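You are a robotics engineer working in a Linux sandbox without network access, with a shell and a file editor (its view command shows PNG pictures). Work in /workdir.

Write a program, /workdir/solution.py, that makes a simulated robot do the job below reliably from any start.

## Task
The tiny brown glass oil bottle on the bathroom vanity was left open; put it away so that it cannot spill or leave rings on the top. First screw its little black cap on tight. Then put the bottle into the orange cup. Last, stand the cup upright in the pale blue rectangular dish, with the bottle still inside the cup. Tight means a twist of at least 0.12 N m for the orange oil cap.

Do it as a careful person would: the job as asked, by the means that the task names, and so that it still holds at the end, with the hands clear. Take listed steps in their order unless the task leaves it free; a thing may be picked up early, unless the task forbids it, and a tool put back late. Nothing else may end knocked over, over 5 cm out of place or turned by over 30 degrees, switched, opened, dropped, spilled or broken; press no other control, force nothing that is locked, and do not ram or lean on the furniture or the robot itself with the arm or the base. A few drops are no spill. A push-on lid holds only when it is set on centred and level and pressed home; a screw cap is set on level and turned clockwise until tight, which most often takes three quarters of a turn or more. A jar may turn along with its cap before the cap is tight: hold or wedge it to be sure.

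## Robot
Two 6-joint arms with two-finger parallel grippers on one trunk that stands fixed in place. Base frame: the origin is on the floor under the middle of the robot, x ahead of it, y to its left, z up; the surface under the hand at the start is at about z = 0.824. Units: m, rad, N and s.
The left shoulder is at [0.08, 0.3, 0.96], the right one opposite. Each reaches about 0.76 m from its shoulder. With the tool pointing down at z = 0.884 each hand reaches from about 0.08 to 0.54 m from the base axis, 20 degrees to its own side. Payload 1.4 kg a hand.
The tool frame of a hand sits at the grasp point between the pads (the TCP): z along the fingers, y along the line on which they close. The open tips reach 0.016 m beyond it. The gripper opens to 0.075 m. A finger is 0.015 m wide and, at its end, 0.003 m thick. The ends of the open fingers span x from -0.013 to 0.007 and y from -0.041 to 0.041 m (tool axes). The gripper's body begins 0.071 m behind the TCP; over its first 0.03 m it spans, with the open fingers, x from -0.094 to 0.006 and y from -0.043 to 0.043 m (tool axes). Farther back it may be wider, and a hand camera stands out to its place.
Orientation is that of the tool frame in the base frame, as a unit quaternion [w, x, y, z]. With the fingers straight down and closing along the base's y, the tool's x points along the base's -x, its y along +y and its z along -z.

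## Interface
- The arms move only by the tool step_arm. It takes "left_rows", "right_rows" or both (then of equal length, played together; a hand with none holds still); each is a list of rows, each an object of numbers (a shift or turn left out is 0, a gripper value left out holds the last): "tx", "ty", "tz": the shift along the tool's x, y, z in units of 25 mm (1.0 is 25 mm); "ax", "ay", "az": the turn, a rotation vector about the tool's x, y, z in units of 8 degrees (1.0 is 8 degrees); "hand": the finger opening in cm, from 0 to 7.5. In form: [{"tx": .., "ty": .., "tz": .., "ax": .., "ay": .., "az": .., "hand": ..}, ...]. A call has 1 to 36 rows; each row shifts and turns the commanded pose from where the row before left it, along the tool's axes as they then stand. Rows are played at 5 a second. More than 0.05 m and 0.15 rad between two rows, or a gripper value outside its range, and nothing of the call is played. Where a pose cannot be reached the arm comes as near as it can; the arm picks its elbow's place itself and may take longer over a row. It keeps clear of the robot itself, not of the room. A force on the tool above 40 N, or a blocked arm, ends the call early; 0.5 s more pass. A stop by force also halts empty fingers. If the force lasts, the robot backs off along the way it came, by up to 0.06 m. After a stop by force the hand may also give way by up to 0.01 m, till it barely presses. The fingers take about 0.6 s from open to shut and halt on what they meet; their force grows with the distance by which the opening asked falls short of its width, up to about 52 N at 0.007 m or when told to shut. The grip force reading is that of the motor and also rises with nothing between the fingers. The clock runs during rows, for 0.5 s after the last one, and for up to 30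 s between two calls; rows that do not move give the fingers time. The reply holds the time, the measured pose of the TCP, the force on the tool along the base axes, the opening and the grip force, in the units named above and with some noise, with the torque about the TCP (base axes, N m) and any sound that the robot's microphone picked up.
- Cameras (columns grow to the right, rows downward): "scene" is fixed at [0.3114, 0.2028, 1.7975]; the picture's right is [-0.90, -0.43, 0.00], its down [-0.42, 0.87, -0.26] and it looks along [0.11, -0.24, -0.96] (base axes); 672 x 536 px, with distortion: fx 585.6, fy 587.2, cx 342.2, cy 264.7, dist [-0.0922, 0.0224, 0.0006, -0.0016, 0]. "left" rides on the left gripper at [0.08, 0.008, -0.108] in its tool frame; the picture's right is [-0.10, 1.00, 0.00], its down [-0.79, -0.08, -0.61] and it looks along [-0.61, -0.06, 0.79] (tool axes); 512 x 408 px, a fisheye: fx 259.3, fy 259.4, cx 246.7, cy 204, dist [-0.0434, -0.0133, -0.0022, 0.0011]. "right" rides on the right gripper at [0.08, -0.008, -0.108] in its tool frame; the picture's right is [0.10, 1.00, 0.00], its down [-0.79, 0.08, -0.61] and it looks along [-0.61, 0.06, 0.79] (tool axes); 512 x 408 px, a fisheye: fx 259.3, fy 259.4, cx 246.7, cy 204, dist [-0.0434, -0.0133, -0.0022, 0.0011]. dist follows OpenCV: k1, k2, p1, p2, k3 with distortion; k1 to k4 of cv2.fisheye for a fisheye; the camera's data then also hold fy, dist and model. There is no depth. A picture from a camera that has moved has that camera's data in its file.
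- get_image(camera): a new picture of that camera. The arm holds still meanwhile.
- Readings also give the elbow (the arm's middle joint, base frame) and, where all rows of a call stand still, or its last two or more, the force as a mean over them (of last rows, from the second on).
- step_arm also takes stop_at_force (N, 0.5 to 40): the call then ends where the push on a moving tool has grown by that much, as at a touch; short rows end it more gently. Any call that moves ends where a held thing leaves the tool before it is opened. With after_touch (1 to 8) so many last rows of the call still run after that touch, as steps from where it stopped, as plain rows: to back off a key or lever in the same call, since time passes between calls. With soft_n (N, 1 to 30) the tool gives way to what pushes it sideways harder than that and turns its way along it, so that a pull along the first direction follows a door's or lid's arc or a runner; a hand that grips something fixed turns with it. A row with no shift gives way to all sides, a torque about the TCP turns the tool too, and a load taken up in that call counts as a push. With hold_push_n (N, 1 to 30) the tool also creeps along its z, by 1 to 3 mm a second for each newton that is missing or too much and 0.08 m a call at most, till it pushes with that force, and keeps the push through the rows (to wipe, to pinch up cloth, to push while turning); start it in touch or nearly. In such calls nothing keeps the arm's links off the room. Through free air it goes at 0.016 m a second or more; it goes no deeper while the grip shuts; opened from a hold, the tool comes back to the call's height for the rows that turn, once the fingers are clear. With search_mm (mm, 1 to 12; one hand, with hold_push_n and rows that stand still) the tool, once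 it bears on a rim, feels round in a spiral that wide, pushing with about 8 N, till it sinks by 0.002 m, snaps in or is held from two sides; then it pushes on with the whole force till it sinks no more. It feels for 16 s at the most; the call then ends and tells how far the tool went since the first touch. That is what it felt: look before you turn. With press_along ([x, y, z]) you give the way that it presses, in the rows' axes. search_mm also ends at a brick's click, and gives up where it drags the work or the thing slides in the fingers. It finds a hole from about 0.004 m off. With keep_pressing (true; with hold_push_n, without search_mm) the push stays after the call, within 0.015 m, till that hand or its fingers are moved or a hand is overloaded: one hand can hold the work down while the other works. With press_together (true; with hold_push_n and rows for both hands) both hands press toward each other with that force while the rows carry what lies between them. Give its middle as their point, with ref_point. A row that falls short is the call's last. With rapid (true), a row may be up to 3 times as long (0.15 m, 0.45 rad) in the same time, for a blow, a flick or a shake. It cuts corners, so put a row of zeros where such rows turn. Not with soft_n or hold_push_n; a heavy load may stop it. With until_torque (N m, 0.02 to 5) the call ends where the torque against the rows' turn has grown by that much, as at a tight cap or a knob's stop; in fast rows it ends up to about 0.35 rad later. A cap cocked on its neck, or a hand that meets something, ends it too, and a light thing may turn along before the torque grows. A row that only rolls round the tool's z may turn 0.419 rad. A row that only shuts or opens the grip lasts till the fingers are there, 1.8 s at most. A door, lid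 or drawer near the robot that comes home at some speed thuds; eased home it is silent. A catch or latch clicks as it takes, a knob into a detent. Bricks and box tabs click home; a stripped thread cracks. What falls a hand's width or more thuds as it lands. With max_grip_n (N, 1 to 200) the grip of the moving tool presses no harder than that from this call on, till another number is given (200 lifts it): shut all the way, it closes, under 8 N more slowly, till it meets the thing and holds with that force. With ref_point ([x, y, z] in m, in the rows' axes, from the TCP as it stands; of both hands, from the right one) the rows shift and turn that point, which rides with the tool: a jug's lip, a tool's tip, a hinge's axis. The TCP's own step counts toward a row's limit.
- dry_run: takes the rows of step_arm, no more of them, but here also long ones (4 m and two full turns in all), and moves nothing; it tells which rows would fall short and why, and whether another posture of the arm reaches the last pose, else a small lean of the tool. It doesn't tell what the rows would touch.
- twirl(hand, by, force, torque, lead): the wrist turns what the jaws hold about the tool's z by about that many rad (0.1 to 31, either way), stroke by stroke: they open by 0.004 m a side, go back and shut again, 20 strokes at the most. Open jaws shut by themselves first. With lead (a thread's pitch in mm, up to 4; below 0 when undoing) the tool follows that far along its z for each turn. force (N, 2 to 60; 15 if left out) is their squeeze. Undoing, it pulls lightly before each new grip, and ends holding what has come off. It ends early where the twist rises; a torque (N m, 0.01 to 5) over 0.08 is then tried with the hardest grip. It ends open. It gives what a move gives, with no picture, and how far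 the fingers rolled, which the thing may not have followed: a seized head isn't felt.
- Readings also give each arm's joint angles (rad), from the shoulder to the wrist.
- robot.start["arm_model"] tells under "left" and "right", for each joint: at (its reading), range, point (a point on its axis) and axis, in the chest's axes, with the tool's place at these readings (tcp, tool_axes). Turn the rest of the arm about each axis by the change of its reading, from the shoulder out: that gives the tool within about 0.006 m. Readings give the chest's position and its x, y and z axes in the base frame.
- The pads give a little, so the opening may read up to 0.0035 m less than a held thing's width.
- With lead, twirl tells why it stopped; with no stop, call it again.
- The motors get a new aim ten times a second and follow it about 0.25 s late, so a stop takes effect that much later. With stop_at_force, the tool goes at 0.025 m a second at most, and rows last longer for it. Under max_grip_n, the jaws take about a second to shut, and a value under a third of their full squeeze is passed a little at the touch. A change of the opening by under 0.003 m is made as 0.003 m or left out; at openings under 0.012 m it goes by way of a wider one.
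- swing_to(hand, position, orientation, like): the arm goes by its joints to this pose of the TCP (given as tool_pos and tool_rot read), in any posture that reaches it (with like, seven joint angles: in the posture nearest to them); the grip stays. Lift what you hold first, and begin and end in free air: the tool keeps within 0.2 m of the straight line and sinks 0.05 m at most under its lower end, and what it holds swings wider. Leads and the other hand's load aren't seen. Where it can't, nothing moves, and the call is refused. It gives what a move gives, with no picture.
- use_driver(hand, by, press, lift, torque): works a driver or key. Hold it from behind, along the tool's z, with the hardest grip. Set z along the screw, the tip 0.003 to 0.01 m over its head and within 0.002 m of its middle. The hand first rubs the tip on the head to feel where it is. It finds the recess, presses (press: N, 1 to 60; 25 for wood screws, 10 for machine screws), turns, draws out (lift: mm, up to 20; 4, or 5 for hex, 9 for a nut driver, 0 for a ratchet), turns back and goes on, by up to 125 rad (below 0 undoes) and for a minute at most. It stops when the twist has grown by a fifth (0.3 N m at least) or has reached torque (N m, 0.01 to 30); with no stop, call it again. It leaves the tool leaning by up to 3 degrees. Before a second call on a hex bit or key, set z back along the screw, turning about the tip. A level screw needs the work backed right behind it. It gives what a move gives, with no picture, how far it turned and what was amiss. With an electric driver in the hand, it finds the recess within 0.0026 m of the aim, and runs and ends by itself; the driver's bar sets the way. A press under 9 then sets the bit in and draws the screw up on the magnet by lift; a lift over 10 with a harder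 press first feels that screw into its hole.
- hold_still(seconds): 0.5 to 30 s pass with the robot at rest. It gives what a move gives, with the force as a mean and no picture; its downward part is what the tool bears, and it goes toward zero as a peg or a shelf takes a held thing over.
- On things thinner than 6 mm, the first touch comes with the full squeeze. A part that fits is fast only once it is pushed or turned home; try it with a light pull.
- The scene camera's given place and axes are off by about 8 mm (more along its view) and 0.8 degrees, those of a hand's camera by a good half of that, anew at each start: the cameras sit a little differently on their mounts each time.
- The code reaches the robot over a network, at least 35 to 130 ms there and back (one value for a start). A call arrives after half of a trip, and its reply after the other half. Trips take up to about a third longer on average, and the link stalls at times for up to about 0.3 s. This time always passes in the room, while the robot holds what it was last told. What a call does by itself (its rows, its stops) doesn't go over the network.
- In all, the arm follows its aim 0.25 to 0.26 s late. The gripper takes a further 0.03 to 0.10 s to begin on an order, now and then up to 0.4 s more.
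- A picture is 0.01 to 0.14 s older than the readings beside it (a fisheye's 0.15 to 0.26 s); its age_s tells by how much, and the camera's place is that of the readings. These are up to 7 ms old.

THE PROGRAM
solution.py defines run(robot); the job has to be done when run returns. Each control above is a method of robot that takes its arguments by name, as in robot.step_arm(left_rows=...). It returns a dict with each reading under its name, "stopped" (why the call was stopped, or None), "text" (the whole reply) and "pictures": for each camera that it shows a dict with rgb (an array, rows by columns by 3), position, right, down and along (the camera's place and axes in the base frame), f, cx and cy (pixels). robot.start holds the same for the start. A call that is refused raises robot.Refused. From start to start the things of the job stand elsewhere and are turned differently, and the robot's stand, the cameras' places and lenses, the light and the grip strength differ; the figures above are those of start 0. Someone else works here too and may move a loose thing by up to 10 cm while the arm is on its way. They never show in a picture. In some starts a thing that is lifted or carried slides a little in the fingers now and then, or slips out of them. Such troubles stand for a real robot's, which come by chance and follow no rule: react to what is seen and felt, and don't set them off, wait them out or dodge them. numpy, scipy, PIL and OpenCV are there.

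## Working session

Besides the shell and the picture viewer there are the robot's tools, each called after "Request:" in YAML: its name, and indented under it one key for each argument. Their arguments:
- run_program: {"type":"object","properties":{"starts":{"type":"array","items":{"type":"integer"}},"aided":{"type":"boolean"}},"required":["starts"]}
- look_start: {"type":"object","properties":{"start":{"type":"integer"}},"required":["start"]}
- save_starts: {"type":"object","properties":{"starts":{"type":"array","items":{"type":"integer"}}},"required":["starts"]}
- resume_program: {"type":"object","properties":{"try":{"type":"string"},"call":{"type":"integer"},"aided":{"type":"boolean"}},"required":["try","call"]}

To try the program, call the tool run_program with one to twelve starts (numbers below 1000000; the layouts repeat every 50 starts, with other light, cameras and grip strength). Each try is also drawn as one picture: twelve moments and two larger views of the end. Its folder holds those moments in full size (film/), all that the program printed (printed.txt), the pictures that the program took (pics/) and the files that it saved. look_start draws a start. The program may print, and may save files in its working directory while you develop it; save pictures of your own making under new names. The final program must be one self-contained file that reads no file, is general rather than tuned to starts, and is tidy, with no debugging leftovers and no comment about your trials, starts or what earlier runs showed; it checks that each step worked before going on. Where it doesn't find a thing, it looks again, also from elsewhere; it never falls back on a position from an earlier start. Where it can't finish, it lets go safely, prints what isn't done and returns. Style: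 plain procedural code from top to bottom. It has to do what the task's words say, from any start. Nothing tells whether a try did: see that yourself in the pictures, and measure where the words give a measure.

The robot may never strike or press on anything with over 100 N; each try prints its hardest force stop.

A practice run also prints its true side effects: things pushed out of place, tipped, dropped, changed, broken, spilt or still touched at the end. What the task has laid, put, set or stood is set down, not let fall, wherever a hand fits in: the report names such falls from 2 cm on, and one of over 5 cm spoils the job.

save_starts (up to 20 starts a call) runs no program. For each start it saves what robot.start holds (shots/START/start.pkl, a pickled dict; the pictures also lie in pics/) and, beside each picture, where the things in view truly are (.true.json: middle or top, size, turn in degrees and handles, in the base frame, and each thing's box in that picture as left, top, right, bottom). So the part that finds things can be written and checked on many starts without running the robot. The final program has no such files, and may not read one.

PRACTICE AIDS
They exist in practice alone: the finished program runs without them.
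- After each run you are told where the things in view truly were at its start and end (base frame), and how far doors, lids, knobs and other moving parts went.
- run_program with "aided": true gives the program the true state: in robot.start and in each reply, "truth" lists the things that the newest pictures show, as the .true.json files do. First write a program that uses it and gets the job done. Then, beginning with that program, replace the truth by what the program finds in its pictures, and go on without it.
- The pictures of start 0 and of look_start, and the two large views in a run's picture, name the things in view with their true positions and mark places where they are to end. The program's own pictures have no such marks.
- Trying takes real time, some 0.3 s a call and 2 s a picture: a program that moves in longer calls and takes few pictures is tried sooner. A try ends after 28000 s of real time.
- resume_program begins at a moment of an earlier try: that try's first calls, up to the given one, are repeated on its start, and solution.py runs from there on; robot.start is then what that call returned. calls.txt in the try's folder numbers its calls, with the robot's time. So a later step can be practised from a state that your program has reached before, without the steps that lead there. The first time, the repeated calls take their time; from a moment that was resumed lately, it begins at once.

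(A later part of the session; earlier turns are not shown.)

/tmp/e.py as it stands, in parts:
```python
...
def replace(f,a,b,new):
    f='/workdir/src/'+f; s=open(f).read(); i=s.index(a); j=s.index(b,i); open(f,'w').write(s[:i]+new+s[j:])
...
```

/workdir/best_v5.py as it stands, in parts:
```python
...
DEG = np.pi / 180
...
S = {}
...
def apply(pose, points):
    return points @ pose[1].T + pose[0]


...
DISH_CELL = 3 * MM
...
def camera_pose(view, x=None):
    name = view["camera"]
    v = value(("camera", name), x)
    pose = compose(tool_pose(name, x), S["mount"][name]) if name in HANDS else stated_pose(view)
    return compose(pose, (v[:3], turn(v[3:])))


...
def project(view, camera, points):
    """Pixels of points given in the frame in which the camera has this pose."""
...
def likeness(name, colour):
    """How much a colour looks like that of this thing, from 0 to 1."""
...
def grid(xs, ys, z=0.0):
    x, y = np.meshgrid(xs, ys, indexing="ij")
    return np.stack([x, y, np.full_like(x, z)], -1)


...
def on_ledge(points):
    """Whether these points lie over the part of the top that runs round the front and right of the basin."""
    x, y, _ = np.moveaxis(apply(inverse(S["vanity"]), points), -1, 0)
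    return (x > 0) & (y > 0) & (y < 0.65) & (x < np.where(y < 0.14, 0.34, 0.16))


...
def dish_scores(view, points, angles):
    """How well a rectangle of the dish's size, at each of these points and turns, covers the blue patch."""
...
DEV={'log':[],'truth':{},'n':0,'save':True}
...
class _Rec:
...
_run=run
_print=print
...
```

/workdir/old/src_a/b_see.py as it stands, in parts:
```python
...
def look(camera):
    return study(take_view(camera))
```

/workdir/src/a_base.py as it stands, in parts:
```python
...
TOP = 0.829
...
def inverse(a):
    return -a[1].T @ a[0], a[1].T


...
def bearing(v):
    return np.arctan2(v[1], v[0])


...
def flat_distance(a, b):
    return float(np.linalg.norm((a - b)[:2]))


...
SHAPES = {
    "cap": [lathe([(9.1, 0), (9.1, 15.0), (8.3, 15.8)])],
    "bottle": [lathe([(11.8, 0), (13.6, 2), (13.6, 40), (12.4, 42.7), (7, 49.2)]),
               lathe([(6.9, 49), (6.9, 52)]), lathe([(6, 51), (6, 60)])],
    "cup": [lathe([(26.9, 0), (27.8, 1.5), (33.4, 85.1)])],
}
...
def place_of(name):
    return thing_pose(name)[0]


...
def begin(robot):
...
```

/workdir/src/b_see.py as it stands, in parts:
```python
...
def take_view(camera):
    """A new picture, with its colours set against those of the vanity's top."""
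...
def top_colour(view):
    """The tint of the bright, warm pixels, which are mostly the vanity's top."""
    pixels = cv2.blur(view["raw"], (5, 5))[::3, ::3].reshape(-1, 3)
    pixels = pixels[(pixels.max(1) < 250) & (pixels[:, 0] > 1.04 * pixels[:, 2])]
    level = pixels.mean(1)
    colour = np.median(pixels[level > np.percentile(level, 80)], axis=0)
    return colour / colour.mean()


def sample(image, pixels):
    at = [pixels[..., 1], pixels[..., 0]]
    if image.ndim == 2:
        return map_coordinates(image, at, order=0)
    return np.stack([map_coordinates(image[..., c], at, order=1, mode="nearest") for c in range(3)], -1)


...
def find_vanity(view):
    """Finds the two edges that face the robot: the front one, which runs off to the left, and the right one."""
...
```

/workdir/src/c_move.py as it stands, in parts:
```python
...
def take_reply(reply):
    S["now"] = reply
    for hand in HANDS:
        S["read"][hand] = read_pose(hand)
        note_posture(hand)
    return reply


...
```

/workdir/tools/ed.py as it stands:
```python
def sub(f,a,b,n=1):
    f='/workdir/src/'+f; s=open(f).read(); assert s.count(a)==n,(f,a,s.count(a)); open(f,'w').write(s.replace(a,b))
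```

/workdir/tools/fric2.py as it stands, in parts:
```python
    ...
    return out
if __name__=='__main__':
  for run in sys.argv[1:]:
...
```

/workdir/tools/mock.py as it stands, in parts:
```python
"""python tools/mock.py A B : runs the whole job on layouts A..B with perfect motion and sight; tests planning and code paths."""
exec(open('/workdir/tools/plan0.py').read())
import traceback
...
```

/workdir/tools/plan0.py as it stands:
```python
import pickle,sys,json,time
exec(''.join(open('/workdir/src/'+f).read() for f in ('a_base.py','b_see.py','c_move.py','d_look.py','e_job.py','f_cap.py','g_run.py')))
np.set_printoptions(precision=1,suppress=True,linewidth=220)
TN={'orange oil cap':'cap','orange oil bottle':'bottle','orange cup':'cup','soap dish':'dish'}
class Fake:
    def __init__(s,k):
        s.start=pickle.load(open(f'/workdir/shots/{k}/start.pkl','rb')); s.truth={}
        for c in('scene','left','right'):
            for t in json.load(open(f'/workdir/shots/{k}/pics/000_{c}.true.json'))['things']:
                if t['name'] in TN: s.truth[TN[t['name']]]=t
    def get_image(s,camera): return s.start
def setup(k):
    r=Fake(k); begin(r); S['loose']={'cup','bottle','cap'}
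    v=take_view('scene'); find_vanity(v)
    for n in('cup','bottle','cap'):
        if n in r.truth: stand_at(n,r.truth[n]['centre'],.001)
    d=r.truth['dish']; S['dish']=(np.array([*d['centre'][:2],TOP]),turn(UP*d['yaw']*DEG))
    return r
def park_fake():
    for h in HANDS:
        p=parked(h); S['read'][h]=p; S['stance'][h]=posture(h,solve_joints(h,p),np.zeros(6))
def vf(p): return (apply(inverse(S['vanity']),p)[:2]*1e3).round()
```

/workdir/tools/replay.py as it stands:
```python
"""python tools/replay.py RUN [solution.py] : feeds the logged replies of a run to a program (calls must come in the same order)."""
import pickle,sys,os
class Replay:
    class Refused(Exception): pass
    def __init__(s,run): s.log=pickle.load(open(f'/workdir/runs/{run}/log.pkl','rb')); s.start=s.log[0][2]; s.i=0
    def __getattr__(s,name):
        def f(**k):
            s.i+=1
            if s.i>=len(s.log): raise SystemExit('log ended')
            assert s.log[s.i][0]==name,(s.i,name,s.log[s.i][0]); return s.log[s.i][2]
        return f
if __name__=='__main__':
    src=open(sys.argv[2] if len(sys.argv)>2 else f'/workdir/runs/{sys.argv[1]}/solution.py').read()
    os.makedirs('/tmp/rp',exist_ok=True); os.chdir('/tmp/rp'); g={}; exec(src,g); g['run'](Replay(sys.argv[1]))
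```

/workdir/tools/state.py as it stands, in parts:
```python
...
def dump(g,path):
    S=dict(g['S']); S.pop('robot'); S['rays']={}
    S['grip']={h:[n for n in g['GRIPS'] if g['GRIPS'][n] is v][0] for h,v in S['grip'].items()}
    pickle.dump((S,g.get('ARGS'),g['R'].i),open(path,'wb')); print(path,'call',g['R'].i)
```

View /tmp/m.png

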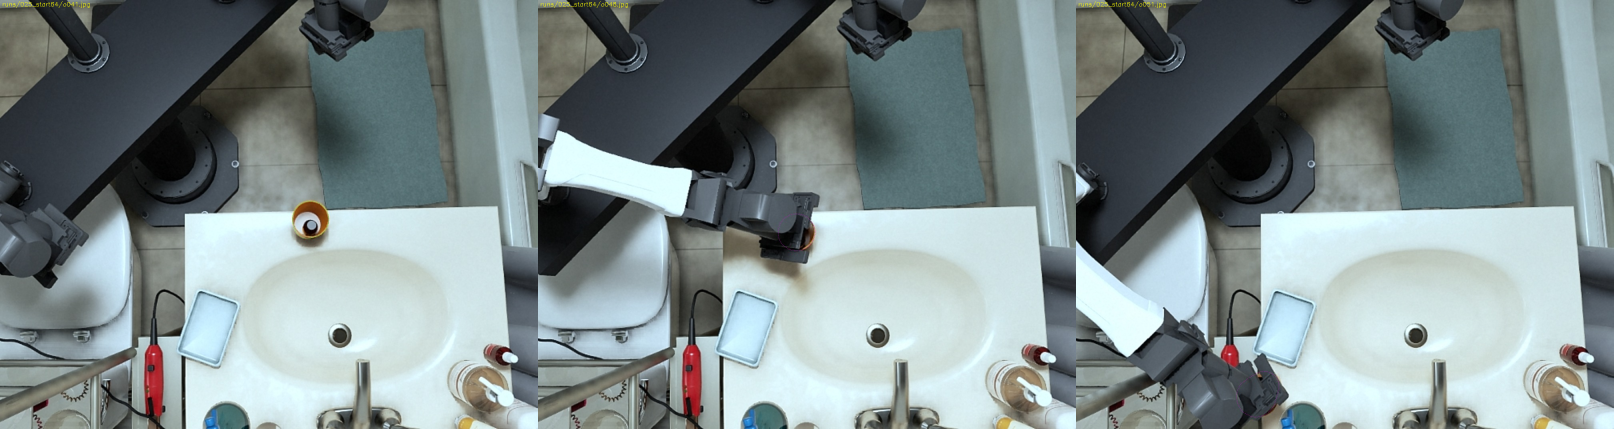

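```bash
cd /workdir && cat > /tmp/d.py <<'EOF'
import pickle,sys,os
sys.path.insert(0,'/workdir/tools')
from replay import Replay
src=open('/workdir/best_v5.py').read()
os.makedirs('/tmp/rp',exist_ok=True); os.chdir('/tmp/rp'); g=globals(); exec(src,g); DEV['save']=False
print=lambda *a,**k:None
_fd=find_dish; N=[0]; out=[]
def find_dish(view):
    points = apply(S["vanity"], grid(np.arange(-0.1, 0.45, DISH_CELL), np.arange(-0.1, 0.7, DISH_CELL)))
    angles = np.arange(0, np.pi, 5 * DEG); sc=dish_scores(view, points, angles)*on_ledge(points); b=np.unravel_index(np.argmax(sc), sc.shape)
    r=_fd(view); t=np.array(DEV['truth']['dish']['centre']); px=project(view,camera_pose(view),t).astype(int)
    c=view['colour'][px[1]-5:px[1]+5,px[0]-5:px[0]+5].mean((0,1)); l=np.log(c+10)
    _print(DEV['n'],r,'best',round(sc.max(),2),(points[b[1:]]*1e3).round(),'dish',S['dish'] and (S['dish'][0]*1e3).round(),'raw',view['raw'][px[1]-5:px[1]+5,px[0]-5:px[0]+5].mean((0,1)).round(),'red',round(l[0]-l[1],3),'r-b',round(l[0]-l[2],3),'white',S['white']['scene'])
    out.append(np.hstack([view['rgb'][200:,100:450,::-1],np.repeat((likeness('dish',view['colour'])*255).astype(np.uint8)[200:,100:450,None],3,2)]))
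    if DEV['n']>50: cv2.imwrite('/tmp/m.png',np.vstack([np.hstack([out[0],out[-3]]),np.hstack(out[-2:])])); raise SystemExit
    return r
_run(_Rec(Replay('025_start64')))
EOF
python3 /tmp/d.py
```

```text
1 True best 0.65 [ 542. -320.  829.] dish [ 542. -320.  829.] raw [201. 240. 255.] red -0.191 r-b -0.37 white [1.06 1.03 0.91]
7 True best 0.68 [ 576. -342.  829.] dish [ 576. -342.  829.] raw [200. 239. 255.] red -0.191 r-b -0.372 white [1.06 1.03 0.91]
8 False best 0.69 [ 576. -342.  829.] dish [ 576. -342.  829.] raw [200. 239. 254.] red -0.191 r-b -0.373 white [1.06 1.03 0.91]
10 False best 0.7 [ 573. -344.  829.] dish [ 576. -342.  829.] raw [200. 239. 254.] red -0.19 r-b -0.371 white [1.06 1.03 0.91]
18 False best 0.71 [ 605. -313.  829.] dish [ 576. -342.  829.] raw [201. 239. 255.] red -0.191 r-b -0.371 white [1.06 1.03 0.91]
23 False best 0.71 [ 605. -313.  829.] dish [ 576. -342.  829.] raw [201. 239. 255.] red -0.191 r-b -0.37 white [1.06 1.03 0.91]
29 False best 0.71 [ 605. -313.  829.] dish [ 576. -342.  829.] raw [200. 239. 255.] red -0.191 r-b -0.371 white [1.06 1.03 0.91]
30 False best 0.71 [ 605. -313.  829.] dish [ 576. -342.  829.] raw [201. 239. 255.] red -0.19 r-b -0.37 white [1.06 1.03 0.91]
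32 False best 0.7 [ 576. -342.  829.] dish [ 576. -342.  829.] raw [201. 239. 255.] red -0.19 r-b -0.371 white [1.06 1.03 0.91]
39 False best 0.71 [ 576. -342.  829.] dish [ 576. -342.  829.] raw [201. 239. 254.] red -0.19 r-b -0.37 white [1.06 1.03 0.91]
41 False best 0.71 [ 576. -342.  829.] dish [ 576. -342.  829.] raw [200. 239. 254.] red -0.192 r-b -0.372 white [1.06 1.03 0.91]
43 False best 0.73 [ 462. -176.  829.] dish [ 576. -342.  829.] raw [200. 239. 254.] red -0.192 r-b -0.372 white [1.06 1.03 0.91]
48 False best 0.72 [ 477. -191.  829.] dish [ 576. -342.  829.] raw [201. 239. 255.] red -0.19 r-b -0.371 white [1.06 1.03 0.91]
51 True best 0.69 [ 633. -285.  829.] dish [ 633. -285.  829.] raw [200. 238. 255.] red -0.191 r-b -0.375 white [1.06 1.03 0.91]
```

View /tmp/m.png

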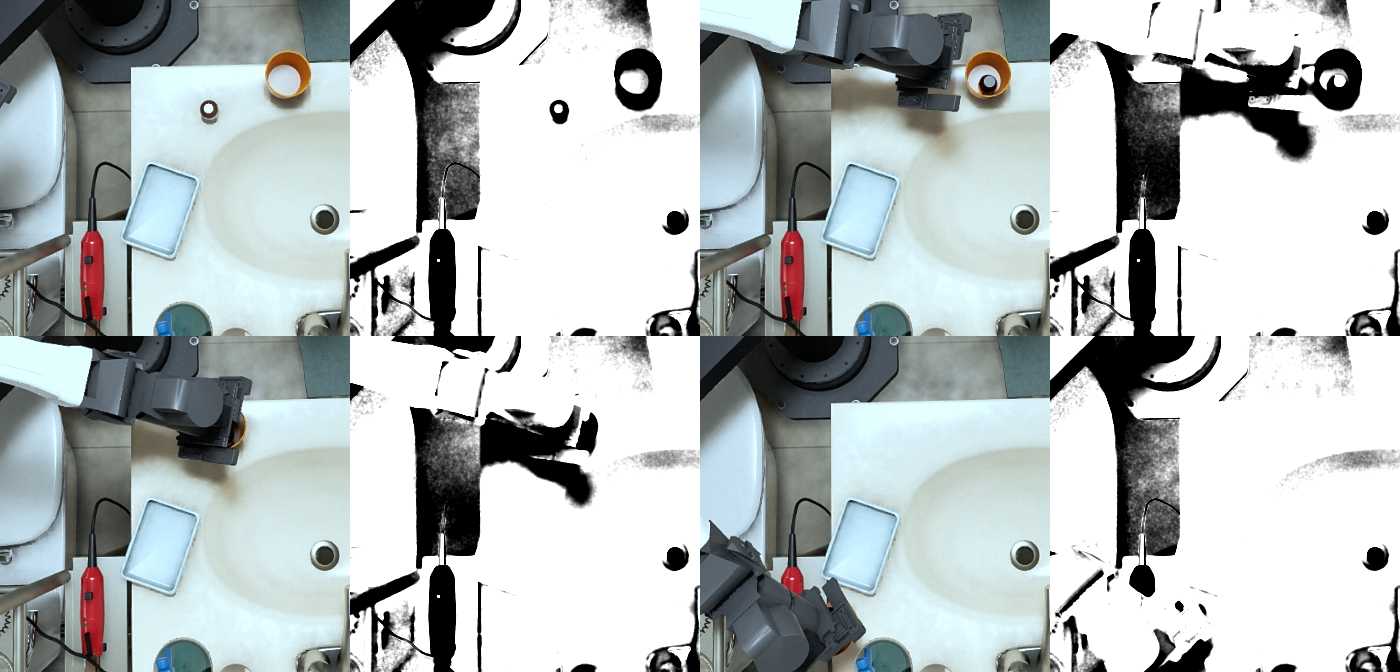

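Request:
save_starts:
  starts: [100,101,102,103,104,105,106,107,108,109,110,111,112,113,114,115,116,117,118,119]

```text
shots/100: start.pkl, pics/000_scene.true.json, pics/000_right.true.json, pics/000_left.true.json
shots/101: start.pkl, pics/000_scene.true.json, pics/000_right.true.json, pics/000_left.true.json
shots/102: start.pkl, pics/000_scene.true.json, pics/000_right.true.json, pics/000_left.true.json
shots/103: start.pkl, pics/000_scene.true.json, pics/000_right.true.json, pics/000_left.true.json
shots/104: start.pkl, pics/000_scene.true.json, pics/000_right.true.json, pics/000_left.true.json
shots/105: start.pkl, pics/000_scene.true.json, pics/000_right.true.json, pics/000_left.true.json
shots/106: start.pkl, pics/000_scene.true.json, pics/000_right.true.json, pics/000_left.true.json
shots/107: start.pkl, pics/000_scene.true.json, pics/000_right.true.json, pics/000_left.true.json
shots/108: start.pkl, pics/000_scene.true.json, pics/000_right.true.json, pics/000_left.true.json
shots/109: start.pkl, pics/000_scene.true.json, pics/000_right.true.json, pics/000_left.true.json
shots/110: start.pkl, pics/000_scene.true.json, pics/000_right.true.json, pics/000_left.true.json
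shots/111: start.pkl, pics/000_scene.true.json, pics/000_right.true.json, pics/000_left.true.json
shots/112: start.pkl, pics/000_scene.true.json, pics/000_right.true.json, pics/000_left.true.json
shots/113: start.pkl, pics/000_scene.true.json, pics/000_right.true.json, pics/000_left.true.json
shots/114: start.pkl, pics/000_scene.true.json, pics/000_right.true.json, pics/000_left.true.json
shots/115: start.pkl, pics/000_scene.true.json, pics/000_right.true.json, pics/000_left.true.json
shots/116: start.pkl, pics/000_scene.true.json, pics/000_right.true.json, pics/000_left.true.json
shots/117: start.pkl, pics/000_scene.true.json, pics/000_right.true.json, pics/000_left.true.json
shots/118: start.pkl, pics/000_scene.true.json, pics/000_right.true.json, pics/000_left.true.json
shots/119: start.pkl, pics/000_scene.true.json, pics/000_right.true.json, pics/000_left.true.json
```

```bash
cd /workdir && cat tools/off.py; ls runs | wc -l; ls runs/*/log.pkl | wc -l; du -sh runs shots; df -h . | tail -1
```

```text
import pickle,sys,json,time
exec(''.join(open('/workdir/src/'+f).read() for f in ('a_base.py','b_see.py','c_move.py')))
np.set_printoptions(precision=1,suppress=True,linewidth=200)
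sys.path.insert(0,'/workdir/tools'); from mont import mont
TN={'orange oil cap':'cap','orange oil bottle':'bottle','orange cup':'cup','soap dish':'dish'}
class Fake:
    def __init__(s,k):
        s.start=pickle.load(open(f'/workdir/shots/{k}/start.pkl','rb')); s.truth={}
        for c in('scene','left','right'):
            for t in json.load(open(f'/workdir/shots/{k}/pics/000_{c}.true.json'))['things']:
                if t['name'] in TN: s.truth[TN[t['name']]]=t
    def get_image(s,camera): return s.start
72
72
4.9G	runs
167M	shots
/dev/vda        252G  6.6G   75G   9% /
```

Request:
save_starts:
  starts: [150,151,152,153,154,155,156,157,158,159,160,161,162,163,164,165,166,167,168,169]

```text
shots/150: start.pkl, pics/000_scene.true.json, pics/000_right.true.json, pics/000_left.true.json
shots/151: start.pkl, pics/000_scene.true.json, pics/000_right.true.json, pics/000_left.true.json
shots/152: start.pkl, pics/000_scene.true.json, pics/000_right.true.json, pics/000_left.true.json
shots/153: start.pkl, pics/000_scene.true.json, pics/000_right.true.json, pics/000_left.true.json
shots/154: start.pkl, pics/000_scene.true.json, pics/000_right.true.json, pics/000_left.true.json
shots/155: start.pkl, pics/000_scene.true.json, pics/000_right.true.json, pics/000_left.true.json
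shots/156: start.pkl, pics/000_scene.true.json, pics/000_right.true.json, pics/000_left.true.json
shots/157: start.pkl, pics/000_scene.true.json, pics/000_right.true.json, pics/000_left.true.json
shots/158: start.pkl, pics/000_scene.true.json, pics/000_right.true.json, pics/000_left.true.json
shots/159: start.pkl, pics/000_scene.true.json, pics/000_right.true.json, pics/000_left.true.json
shots/160: start.pkl, pics/000_scene.true.json, pics/000_right.true.json, pics/000_left.true.json
shots/161: start.pkl, pics/000_scene.true.json, pics/000_right.true.json, pics/000_left.true.json
shots/162: start.pkl, pics/000_scene.true.json, pics/000_right.true.json, pics/000_left.true.json
shots/163: start.pkl, pics/000_scene.true.json, pics/000_right.true.json, pics/000_left.true.json
shots/164: start.pkl, pics/000_scene.true.json, pics/000_right.true.json, pics/000_left.true.json
shots/165: start.pkl, pics/000_scene.true.json, pics/000_right.true.json, pics/000_left.true.json
shots/166: start.pkl, pics/000_scene.true.json, pics/000_right.true.json, pics/000_left.true.json
shots/167: start.pkl, pics/000_scene.true.json, pics/000_right.true.json, pics/000_left.true.json
shots/168: start.pkl, pics/000_scene.true.json, pics/000_right.true.json, pics/000_left.true.json
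shots/169: start.pkl, pics/000_scene.true.json, pics/000_right.true.json, pics/000_left.true.json
```

Request:
save_starts:
  starts: [120,121,122,123,124,125,126,127,128,129,170,171,172,173,174,175,176,177,178,179]

```text
shots/120: start.pkl, pics/000_scene.true.json, pics/000_right.true.json, pics/000_left.true.json
shots/121: start.pkl, pics/000_scene.true.json, pics/000_right.true.json, pics/000_left.true.json
shots/122: start.pkl, pics/000_scene.true.json, pics/000_right.true.json, pics/000_left.true.json
shots/123: start.pkl, pics/000_scene.true.json, pics/000_right.true.json, pics/000_left.true.json
shots/124: start.pkl, pics/000_scene.true.json, pics/000_right.true.json, pics/000_left.true.json
shots/125: start.pkl, pics/000_scene.true.json, pics/000_right.true.json, pics/000_left.true.json
shots/126: start.pkl, pics/000_scene.true.json, pics/000_right.true.json, pics/000_left.true.json
shots/127: start.pkl, pics/000_scene.true.json, pics/000_right.true.json, pics/000_left.true.json
shots/128: start.pkl, pics/000_scene.true.json, pics/000_right.true.json, pics/000_left.true.json
shots/129: start.pkl, pics/000_scene.true.json, pics/000_right.true.json, pics/000_left.true.json
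shots/170: start.pkl, pics/000_scene.true.json, pics/000_right.true.json, pics/000_left.true.json
shots/171: start.pkl, pics/000_scene.true.json, pics/000_right.true.json, pics/000_left.true.json
shots/172: start.pkl, pics/000_scene.true.json, pics/000_right.true.json, pics/000_left.true.json
shots/173: start.pkl, pics/000_scene.true.json, pics/000_right.true.json, pics/000_left.true.json
shots/174: start.pkl, pics/000_scene.true.json, pics/000_right.true.json, pics/000_left.true.json
shots/175: start.pkl, pics/000_scene.true.json, pics/000_right.true.json, pics/000_left.true.json
shots/176: start.pkl, pics/000_scene.true.json, pics/000_right.true.json, pics/000_left.true.json
shots/177: start.pkl, pics/000_scene.true.json, pics/000_right.true.json, pics/000_left.true.json
shots/178: start.pkl, pics/000_scene.true.json, pics/000_right.true.json, pics/000_left.true.json
shots/179: start.pkl, pics/000_scene.true.json, pics/000_right.true.json, pics/000_left.true.json
```

Request:
save_starts:
  starts: [200,201,202,203,204,205,206,207,208,209,210,211,212,213,214,215,216,217,218,219]

```text
shots/200: start.pkl, pics/000_scene.true.json, pics/000_right.true.json, pics/000_left.true.json
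shots/201: start.pkl, pics/000_scene.true.json, pics/000_right.true.json, pics/000_left.true.json
shots/202: start.pkl, pics/000_scene.true.json, pics/000_right.true.json, pics/000_left.true.json
shots/203: start.pkl, pics/000_scene.true.json, pics/000_right.true.json, pics/000_left.true.json
shots/204: start.pkl, pics/000_scene.true.json, pics/000_right.true.json, pics/000_left.true.json
shots/205: start.pkl, pics/000_scene.true.json, pics/000_right.true.json, pics/000_left.true.json
shots/206: start.pkl, pics/000_scene.true.json, pics/000_right.true.json, pics/000_left.true.json
shots/207: start.pkl, pics/000_scene.true.json, pics/000_right.true.json, pics/000_left.true.json
shots/208: start.pkl, pics/000_scene.true.json, pics/000_right.true.json, pics/000_left.true.json
shots/209: start.pkl, pics/000_scene.true.json, pics/000_right.true.json, pics/000_left.true.json
shots/210: start.pkl, pics/000_scene.true.json, pics/000_right.true.json, pics/000_left.true.json
shots/211: start.pkl, pics/000_scene.true.json, pics/000_right.true.json, pics/000_left.true.json
shots/212: start.pkl, pics/000_scene.true.json, pics/000_right.true.json, pics/000_left.true.json
shots/213: start.pkl, pics/000_scene.true.json, pics/000_right.true.json, pics/000_left.true.json
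shots/214: start.pkl, pics/000_scene.true.json, pics/000_right.true.json, pics/000_left.true.json
shots/215: start.pkl, pics/000_scene.true.json, pics/000_right.true.json, pics/000_left.true.json
shots/216: start.pkl, pics/000_scene.true.json, pics/000_right.true.json, pics/000_left.true.json
shots/217: start.pkl, pics/000_scene.true.json, pics/000_right.true.json, pics/000_left.true.json
shots/218: start.pkl, pics/000_scene.true.json, pics/000_right.true.json, pics/000_left.true.json
shots/219: start.pkl, pics/000_scene.true.json, pics/000_right.true.json, pics/000_left.true.json
```

```bash
cd /workdir && cat > /tmp/p.py <<'EOF'
import sys; sys.path.insert(0,'tools')
from ed import sub
sub('b_see.py','''    """The tint of the bright, warm pixels, which are mostly the vanity's top."""
    pixels = cv2.blur(view["raw"], (5, 5))[::3, ::3].reshape(-1, 3)
    pixels = pixels[(pixels.max(1) < 250) & (pixels[:, 0] > 1.04 * pixels[:, 2])]
    level = pixels.mean(1)
    colour = np.median(pixels[level > np.percentile(level, 80)], axis=0)
    return colour / colour.mean()
''','''    """The tint of what is bright at the height of the top ahead of the robot, which is mostly that top."""
    pixels = project(view, camera_pose(view), grid(np.arange(0.4, 0.85, 0.005), np.arange(-0.25, 0.25, 0.005), TOP))
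    colours = sample(view["raw"], pixels)[sample(view["lit"], pixels)]
    level = colours.max(1)
    colour = np.median(colours[level >= np.median(level)], axis=0)
    return colour / colour.mean()
''')
EOF
python3 /tmp/p.py
cat > tools/scenes.py <<'EOF'
"""python tools/scenes.py PART : scene perception on all shots and on the first scene picture of all runs"""
exec(open('/workdir/tools/plan0.py').read())
import glob,os
def old_white(view):
    pixels = cv2.blur(view["raw"], (5, 5))[::3, ::3].reshape(-1, 3)
    pixels = pixels[(pixels.max(1) < 250) & (pixels[:, 0] > 1.04 * pixels[:, 2])]
    level = pixels.mean(1); colour = np.median(pixels[level > np.percentile(level, 80)], axis=0); return colour / colour.mean()
if not os.path.exists('/tmp/scenes.pkl'):
    D={}
    for d in sorted(glob.glob('/workdir/shots/*')):
        f=Fake(int(d.split('/')[-1])); D['s'+d.split('/')[-1]]=(f.start,f.start,f.start,f.truth)
    for p in sorted(glob.glob('/workdir/runs/02[1245]*/log.pkl')):
        L=pickle.load(open(p,'rb')); i=next(i for i,e in enumerate(L) if e[0]=='get_image'); T={}
        for e in L[:60]:
            for t in e[2].get('truth',[]):
                if t['name'] in TN: T.setdefault(TN[t['name']],t)
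        D[p.split('/')[-2][1:].replace('_start','/')]=(L[0][2],L[i-1][2],L[i][2],T)
    pickle.dump(D,open('/tmp/scenes.pkl','wb'))
D=pickle.load(open('/tmp/scenes.pkl','rb'))
class F:
    def get_image(s,camera): return s.pic
def load(k):
    r=F(); r.start,now,r.pic,T=D[k]; begin(r); take_reply(now); return T
if __name__=='__main__' and len(sys.argv)>1:
  out={}
  for k in list(D)[int(sys.argv[1])::2]:
    T=load(k); v=take_view('scene'); find_vanity(v); o={'white':S['white']['scene'],'old':old_white(v),'van':np.r_[S['vanity'][0][:2]*1e3,bearing(S['vanity'][1][:,0])/DEG]}
    sc={}; _s=search
    def search(view,name,rests,near=None):
        r=_s(view,name,rests,near); sc[name]=r[0]; return r
    play=lambda *a,**k:None
    seen=look('scene')[0]; search=_s
    for n in SHAPES: o[n]=(sc.get(n,0),flat_distance(place_of(n),np.array(T[n]['centre']))*1e3 if n in S['known'] and n in T else -1,n in T)
    points = apply(S["vanity"], grid(np.arange(-0.1, 0.45, DISH_CELL), np.arange(-0.1, 0.7, DISH_CELL)))
    s=(dish_scores(v,points,np.arange(0,np.pi,5*DEG))*on_ledge(points)).max(0); far=np.linalg.norm(points[...,:2]-T['dish']['centre'][:2],axis=-1)>.07
    o['dish']=(s[~far].max(),flat_distance(S['dish'][0],np.array(T['dish']['centre']))*1e3 if S['dish'] else -1,s[far].max())
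    px=project(v,camera_pose(v),np.array([.62,0.05,TOP])).astype(int); o['top']=v['raw'][px[1],px[0]]
    out[k]=o
  pickle.dump(out,open(f'/tmp/sc{sys.argv[1]}.pkl','wb'))
EOF
cat > tools/scenes.sh <<'EOF'
cd /workdir; python3 tools/scenes.py; (timeout 550 python3 tools/scenes.py 0 & timeout 550 python3 tools/scenes.py 1; wait)
python3 - <<'E'
import pickle,numpy as np
np.set_printoptions(precision=2,suppress=True,linewidth=200)
O={**pickle.load(open('/tmp/sc0.pkl','rb')),**pickle.load(open('/tmp/sc1.pkl','rb'))}; print(len(O))
for n in('cup','bottle','cap','dish'):
    a=np.array([o[n] for o in O.values()],float); f=a[:,1]>=0
    print(n,'found',f.sum(),'score pct',np.percentile(a[f,0],[0,5,50]),'err',np.percentile(a[f,1],[50,95,100]),'rival',np.percentile(a[:,2],[50,95,100]) if n=='dish' else '')
    print('   bad:',[(k,round(float(o[n][0]),2),round(o[n][1])) for k,o in O.items() if o[n][1]>30 or o[n][1]<0 and (n=='dish' or k[0]!='s' or n=='cup')][:25])
print('van angle',np.percentile([o['van'][2] for o in O.values()],[0,5,95,100]))
print('white change',[(k,o['old'],o['white'],o['top']) for k,o in O.items() if abs(o['old']-o['white']).max()>.04][:12])
E
EOF
time sh tools/scenes.sh
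```

```text
158
cup found 158 score pct [0.71 0.75 0.84] err [11.25 21.94 24.98] rival 
   bad: []
bottle found 157 score pct [0.67 0.81 0.88] err [ 11.35  22.65 132.96] rival 
   bad: [('s6', 0.83, 133), ('21/6', 0.83, 133), ('22/6', 0.83, 133)]
cap found 151 score pct [0.63 0.82 1.  ] err [ 12.45  25.22 408.17] rival 
   bad: [('s6', 0.63, 394), ('21/6', 0.63, 394), ('s108', 0.65, 387), ('s173', 0.74, 408), ('22/6', 0.54, -1), ('25/58', 0.47, -1)]
dish found 153 score pct [0.6  0.67 0.88] err [11.42 23.18 26.26] rival [0.5  0.54 0.64]
   bad: [('s101', 0.58, -1), ('s150', 0.5, -1), ('s163', 0.5, -1), ('s162', 0.5, -1), ('s201', 0.58, -1)]
van angle [-46.5 -46.  -44.  -43.5]
white change [('s163', array([1.1 , 1.01, 0.9 ], dtype=float32), array([1.03, 1.03, 0.95], dtype=float32), array([254., 254., 226.], dtype=float32)), ('25/64', array([1.06, 1.03, 0.91], dtype=float32), array([0.94, 1.03, 1.04], dtype=float32), array([191., 201., 191.], dtype=float32)), ('s162', array([1.08, 1.  , 0.92], dtype=float32), array([1.03, 1.02, 0.95], dtype=float32), array([254., 251., 227.], dtype=float32)), ('s214', array([1.02, 1.04, 0.94], dtype=float32), array([0.99, 1.03, 0.98], dtype=float32), array([183., 185., 162.], dtype=float32))]
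real	2m15.299s
user	4m17.194s
sys	0m5.857s
```

```bash
cd /workdir && cat > /tmp/d.py <<'EOF'
import sys; ks=sys.argv[1:]; sys.argv=sys.argv[:1]
exec(open('/workdir/tools/scenes.py').read())
play=lambda *a,**k:None
ims=[]
for k in ks:
    T=load(k); v=take_view('scene'); find_vanity(v); look('scene'); im=np.ascontiguousarray(v['rgb'][...,::-1]).copy()
    for n in SHAPES:
        if n in S['known']: cv2.circle(im,tuple(int(x) for x in project(v,camera_pose(v),place_of(n))),14,(0,255,0),1)
    cv2.putText(im,k,(110,220),0,.6,(0,255,255),2)
    ims.append(np.hstack([im[190:,100:620],np.repeat((likeness('dish',v['colour'])*255).astype(np.uint8)[190:,100:360,None],3,2)]))
    px=project(v,camera_pose(v),np.array(T['dish']['centre'])).astype(int); print(k,v['raw'][px[1],px[0]],S['white']['scene']*100)
cv2.imwrite('/tmp/m.png',np.vstack([np.hstack(ims[i:i+2]) for i in range(0,len(ims),2)]))
EOF
python3 /tmp/d.py s101 s150 s163 s201 22/6 s173
```

```text
s101 [75. 76. 72.] [106.6 101.1  92.3]
s150 [95. 93. 95.] [105.8 100.5  93.6]
s163 [253. 253. 250.] [102.8 102.7  94.5]
s201 [163. 168. 159.] [110.9 100.8  88.3]
22/6 [208. 213. 207.] [110.4 101.1  88.6]
s173 [199. 219. 216.] [104.1 103.3  92.5]
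```

View /tmp/m.png

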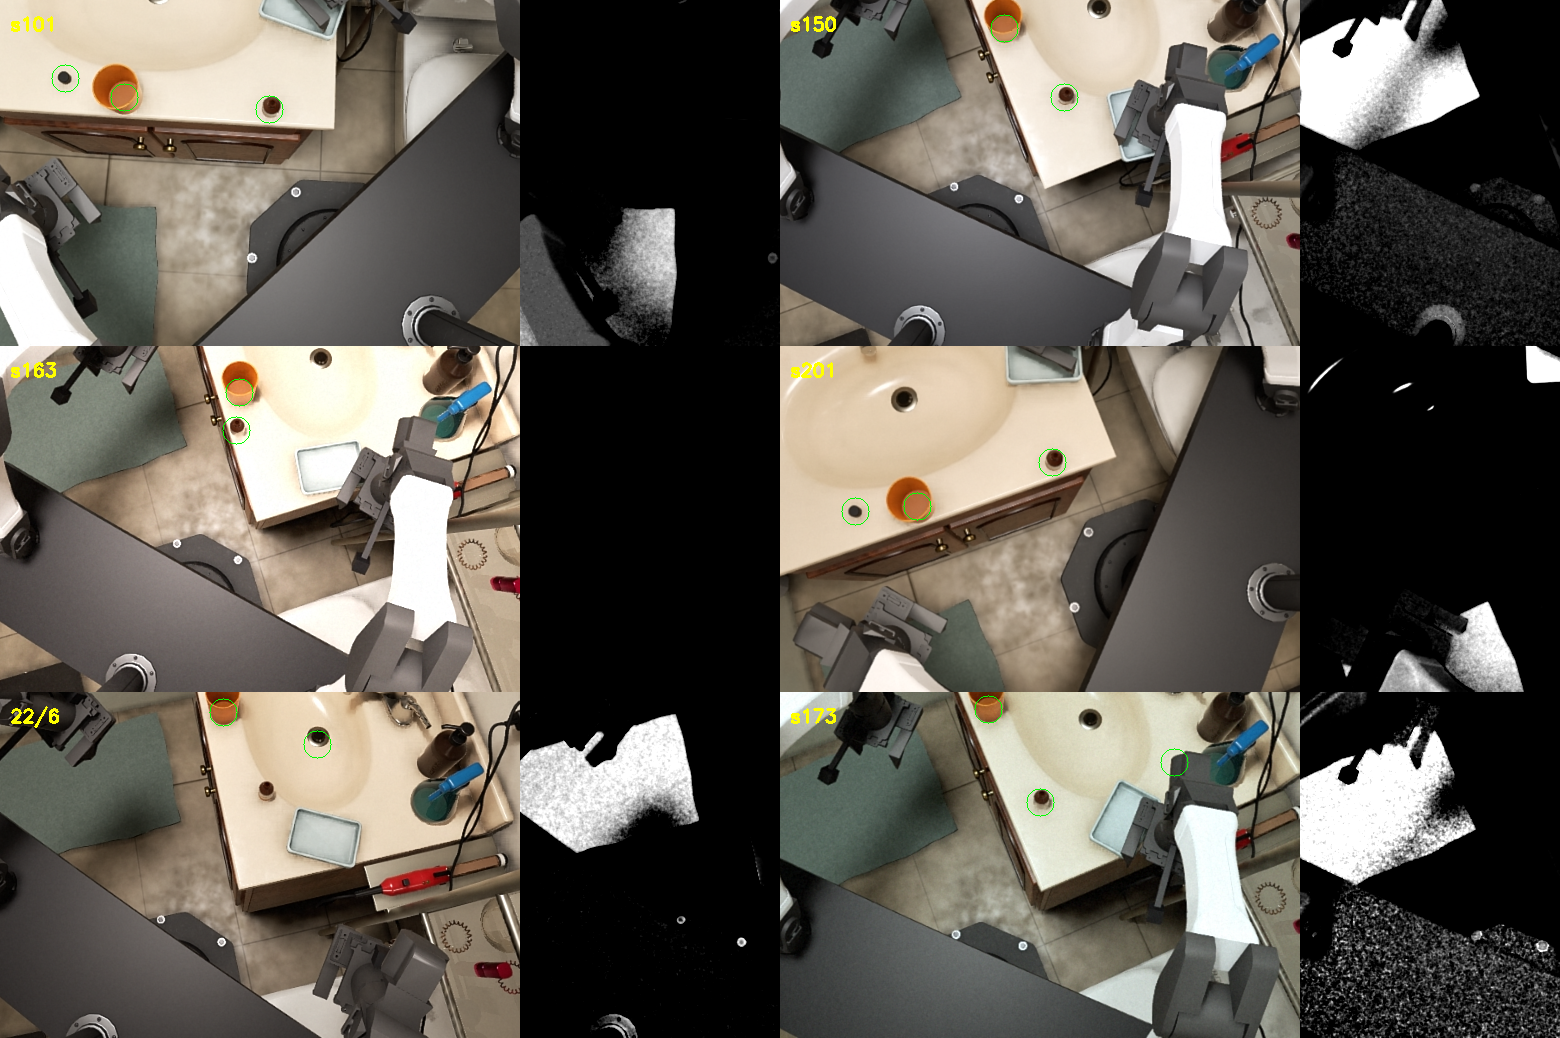

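```bash
cd /workdir && cat > /tmp/d.py <<'EOF'
import sys; ks=sys.argv[1:]; sys.argv=sys.argv[:1]
exec(open('/workdir/tools/scenes.py').read())
ims=[]
for k in ks:
    T=load(k); v=take_view('scene'); find_vanity(v)
    pts=apply(S['vanity'],grid(np.arange(-.05,.5,.0015)[::-1],np.arange(-.05,.72,.0015)[::-1]))
    px=project(v,camera_pose(v),pts); im=np.ascontiguousarray(sample(v['raw'],px)[...,::-1].astype(np.uint8)); 
    x,y,_=np.moveaxis(apply(inverse(S['vanity']),pts),-1,0); m=(np.hypot((x-.25)/.14,(y-.35)/.2)>1).astype(np.uint8)
    im[cv2.morphologyEx(m,cv2.MORPH_GRADIENT,np.ones((2,2),np.uint8))>0]=(0,0,255); m=on_ledge(pts).astype(np.uint8); im[cv2.morphologyEx(m,cv2.MORPH_GRADIENT,np.ones((2,2),np.uint8))>0]=(0,255,0)
    l=np.log(sample(v['colour'],px)+10); b=np.clip((l[...,2]-l[...,0])/.3*200+40,0,255).astype(np.uint8)
    ims.append(np.vstack([im,np.repeat(b[...,None],3,2)]))
cv2.imwrite('/tmp/m.png',np.hstack(ims))
EOF
python3 /tmp/d.py 22/6 s163 25/64
```

```text
(no output)
```

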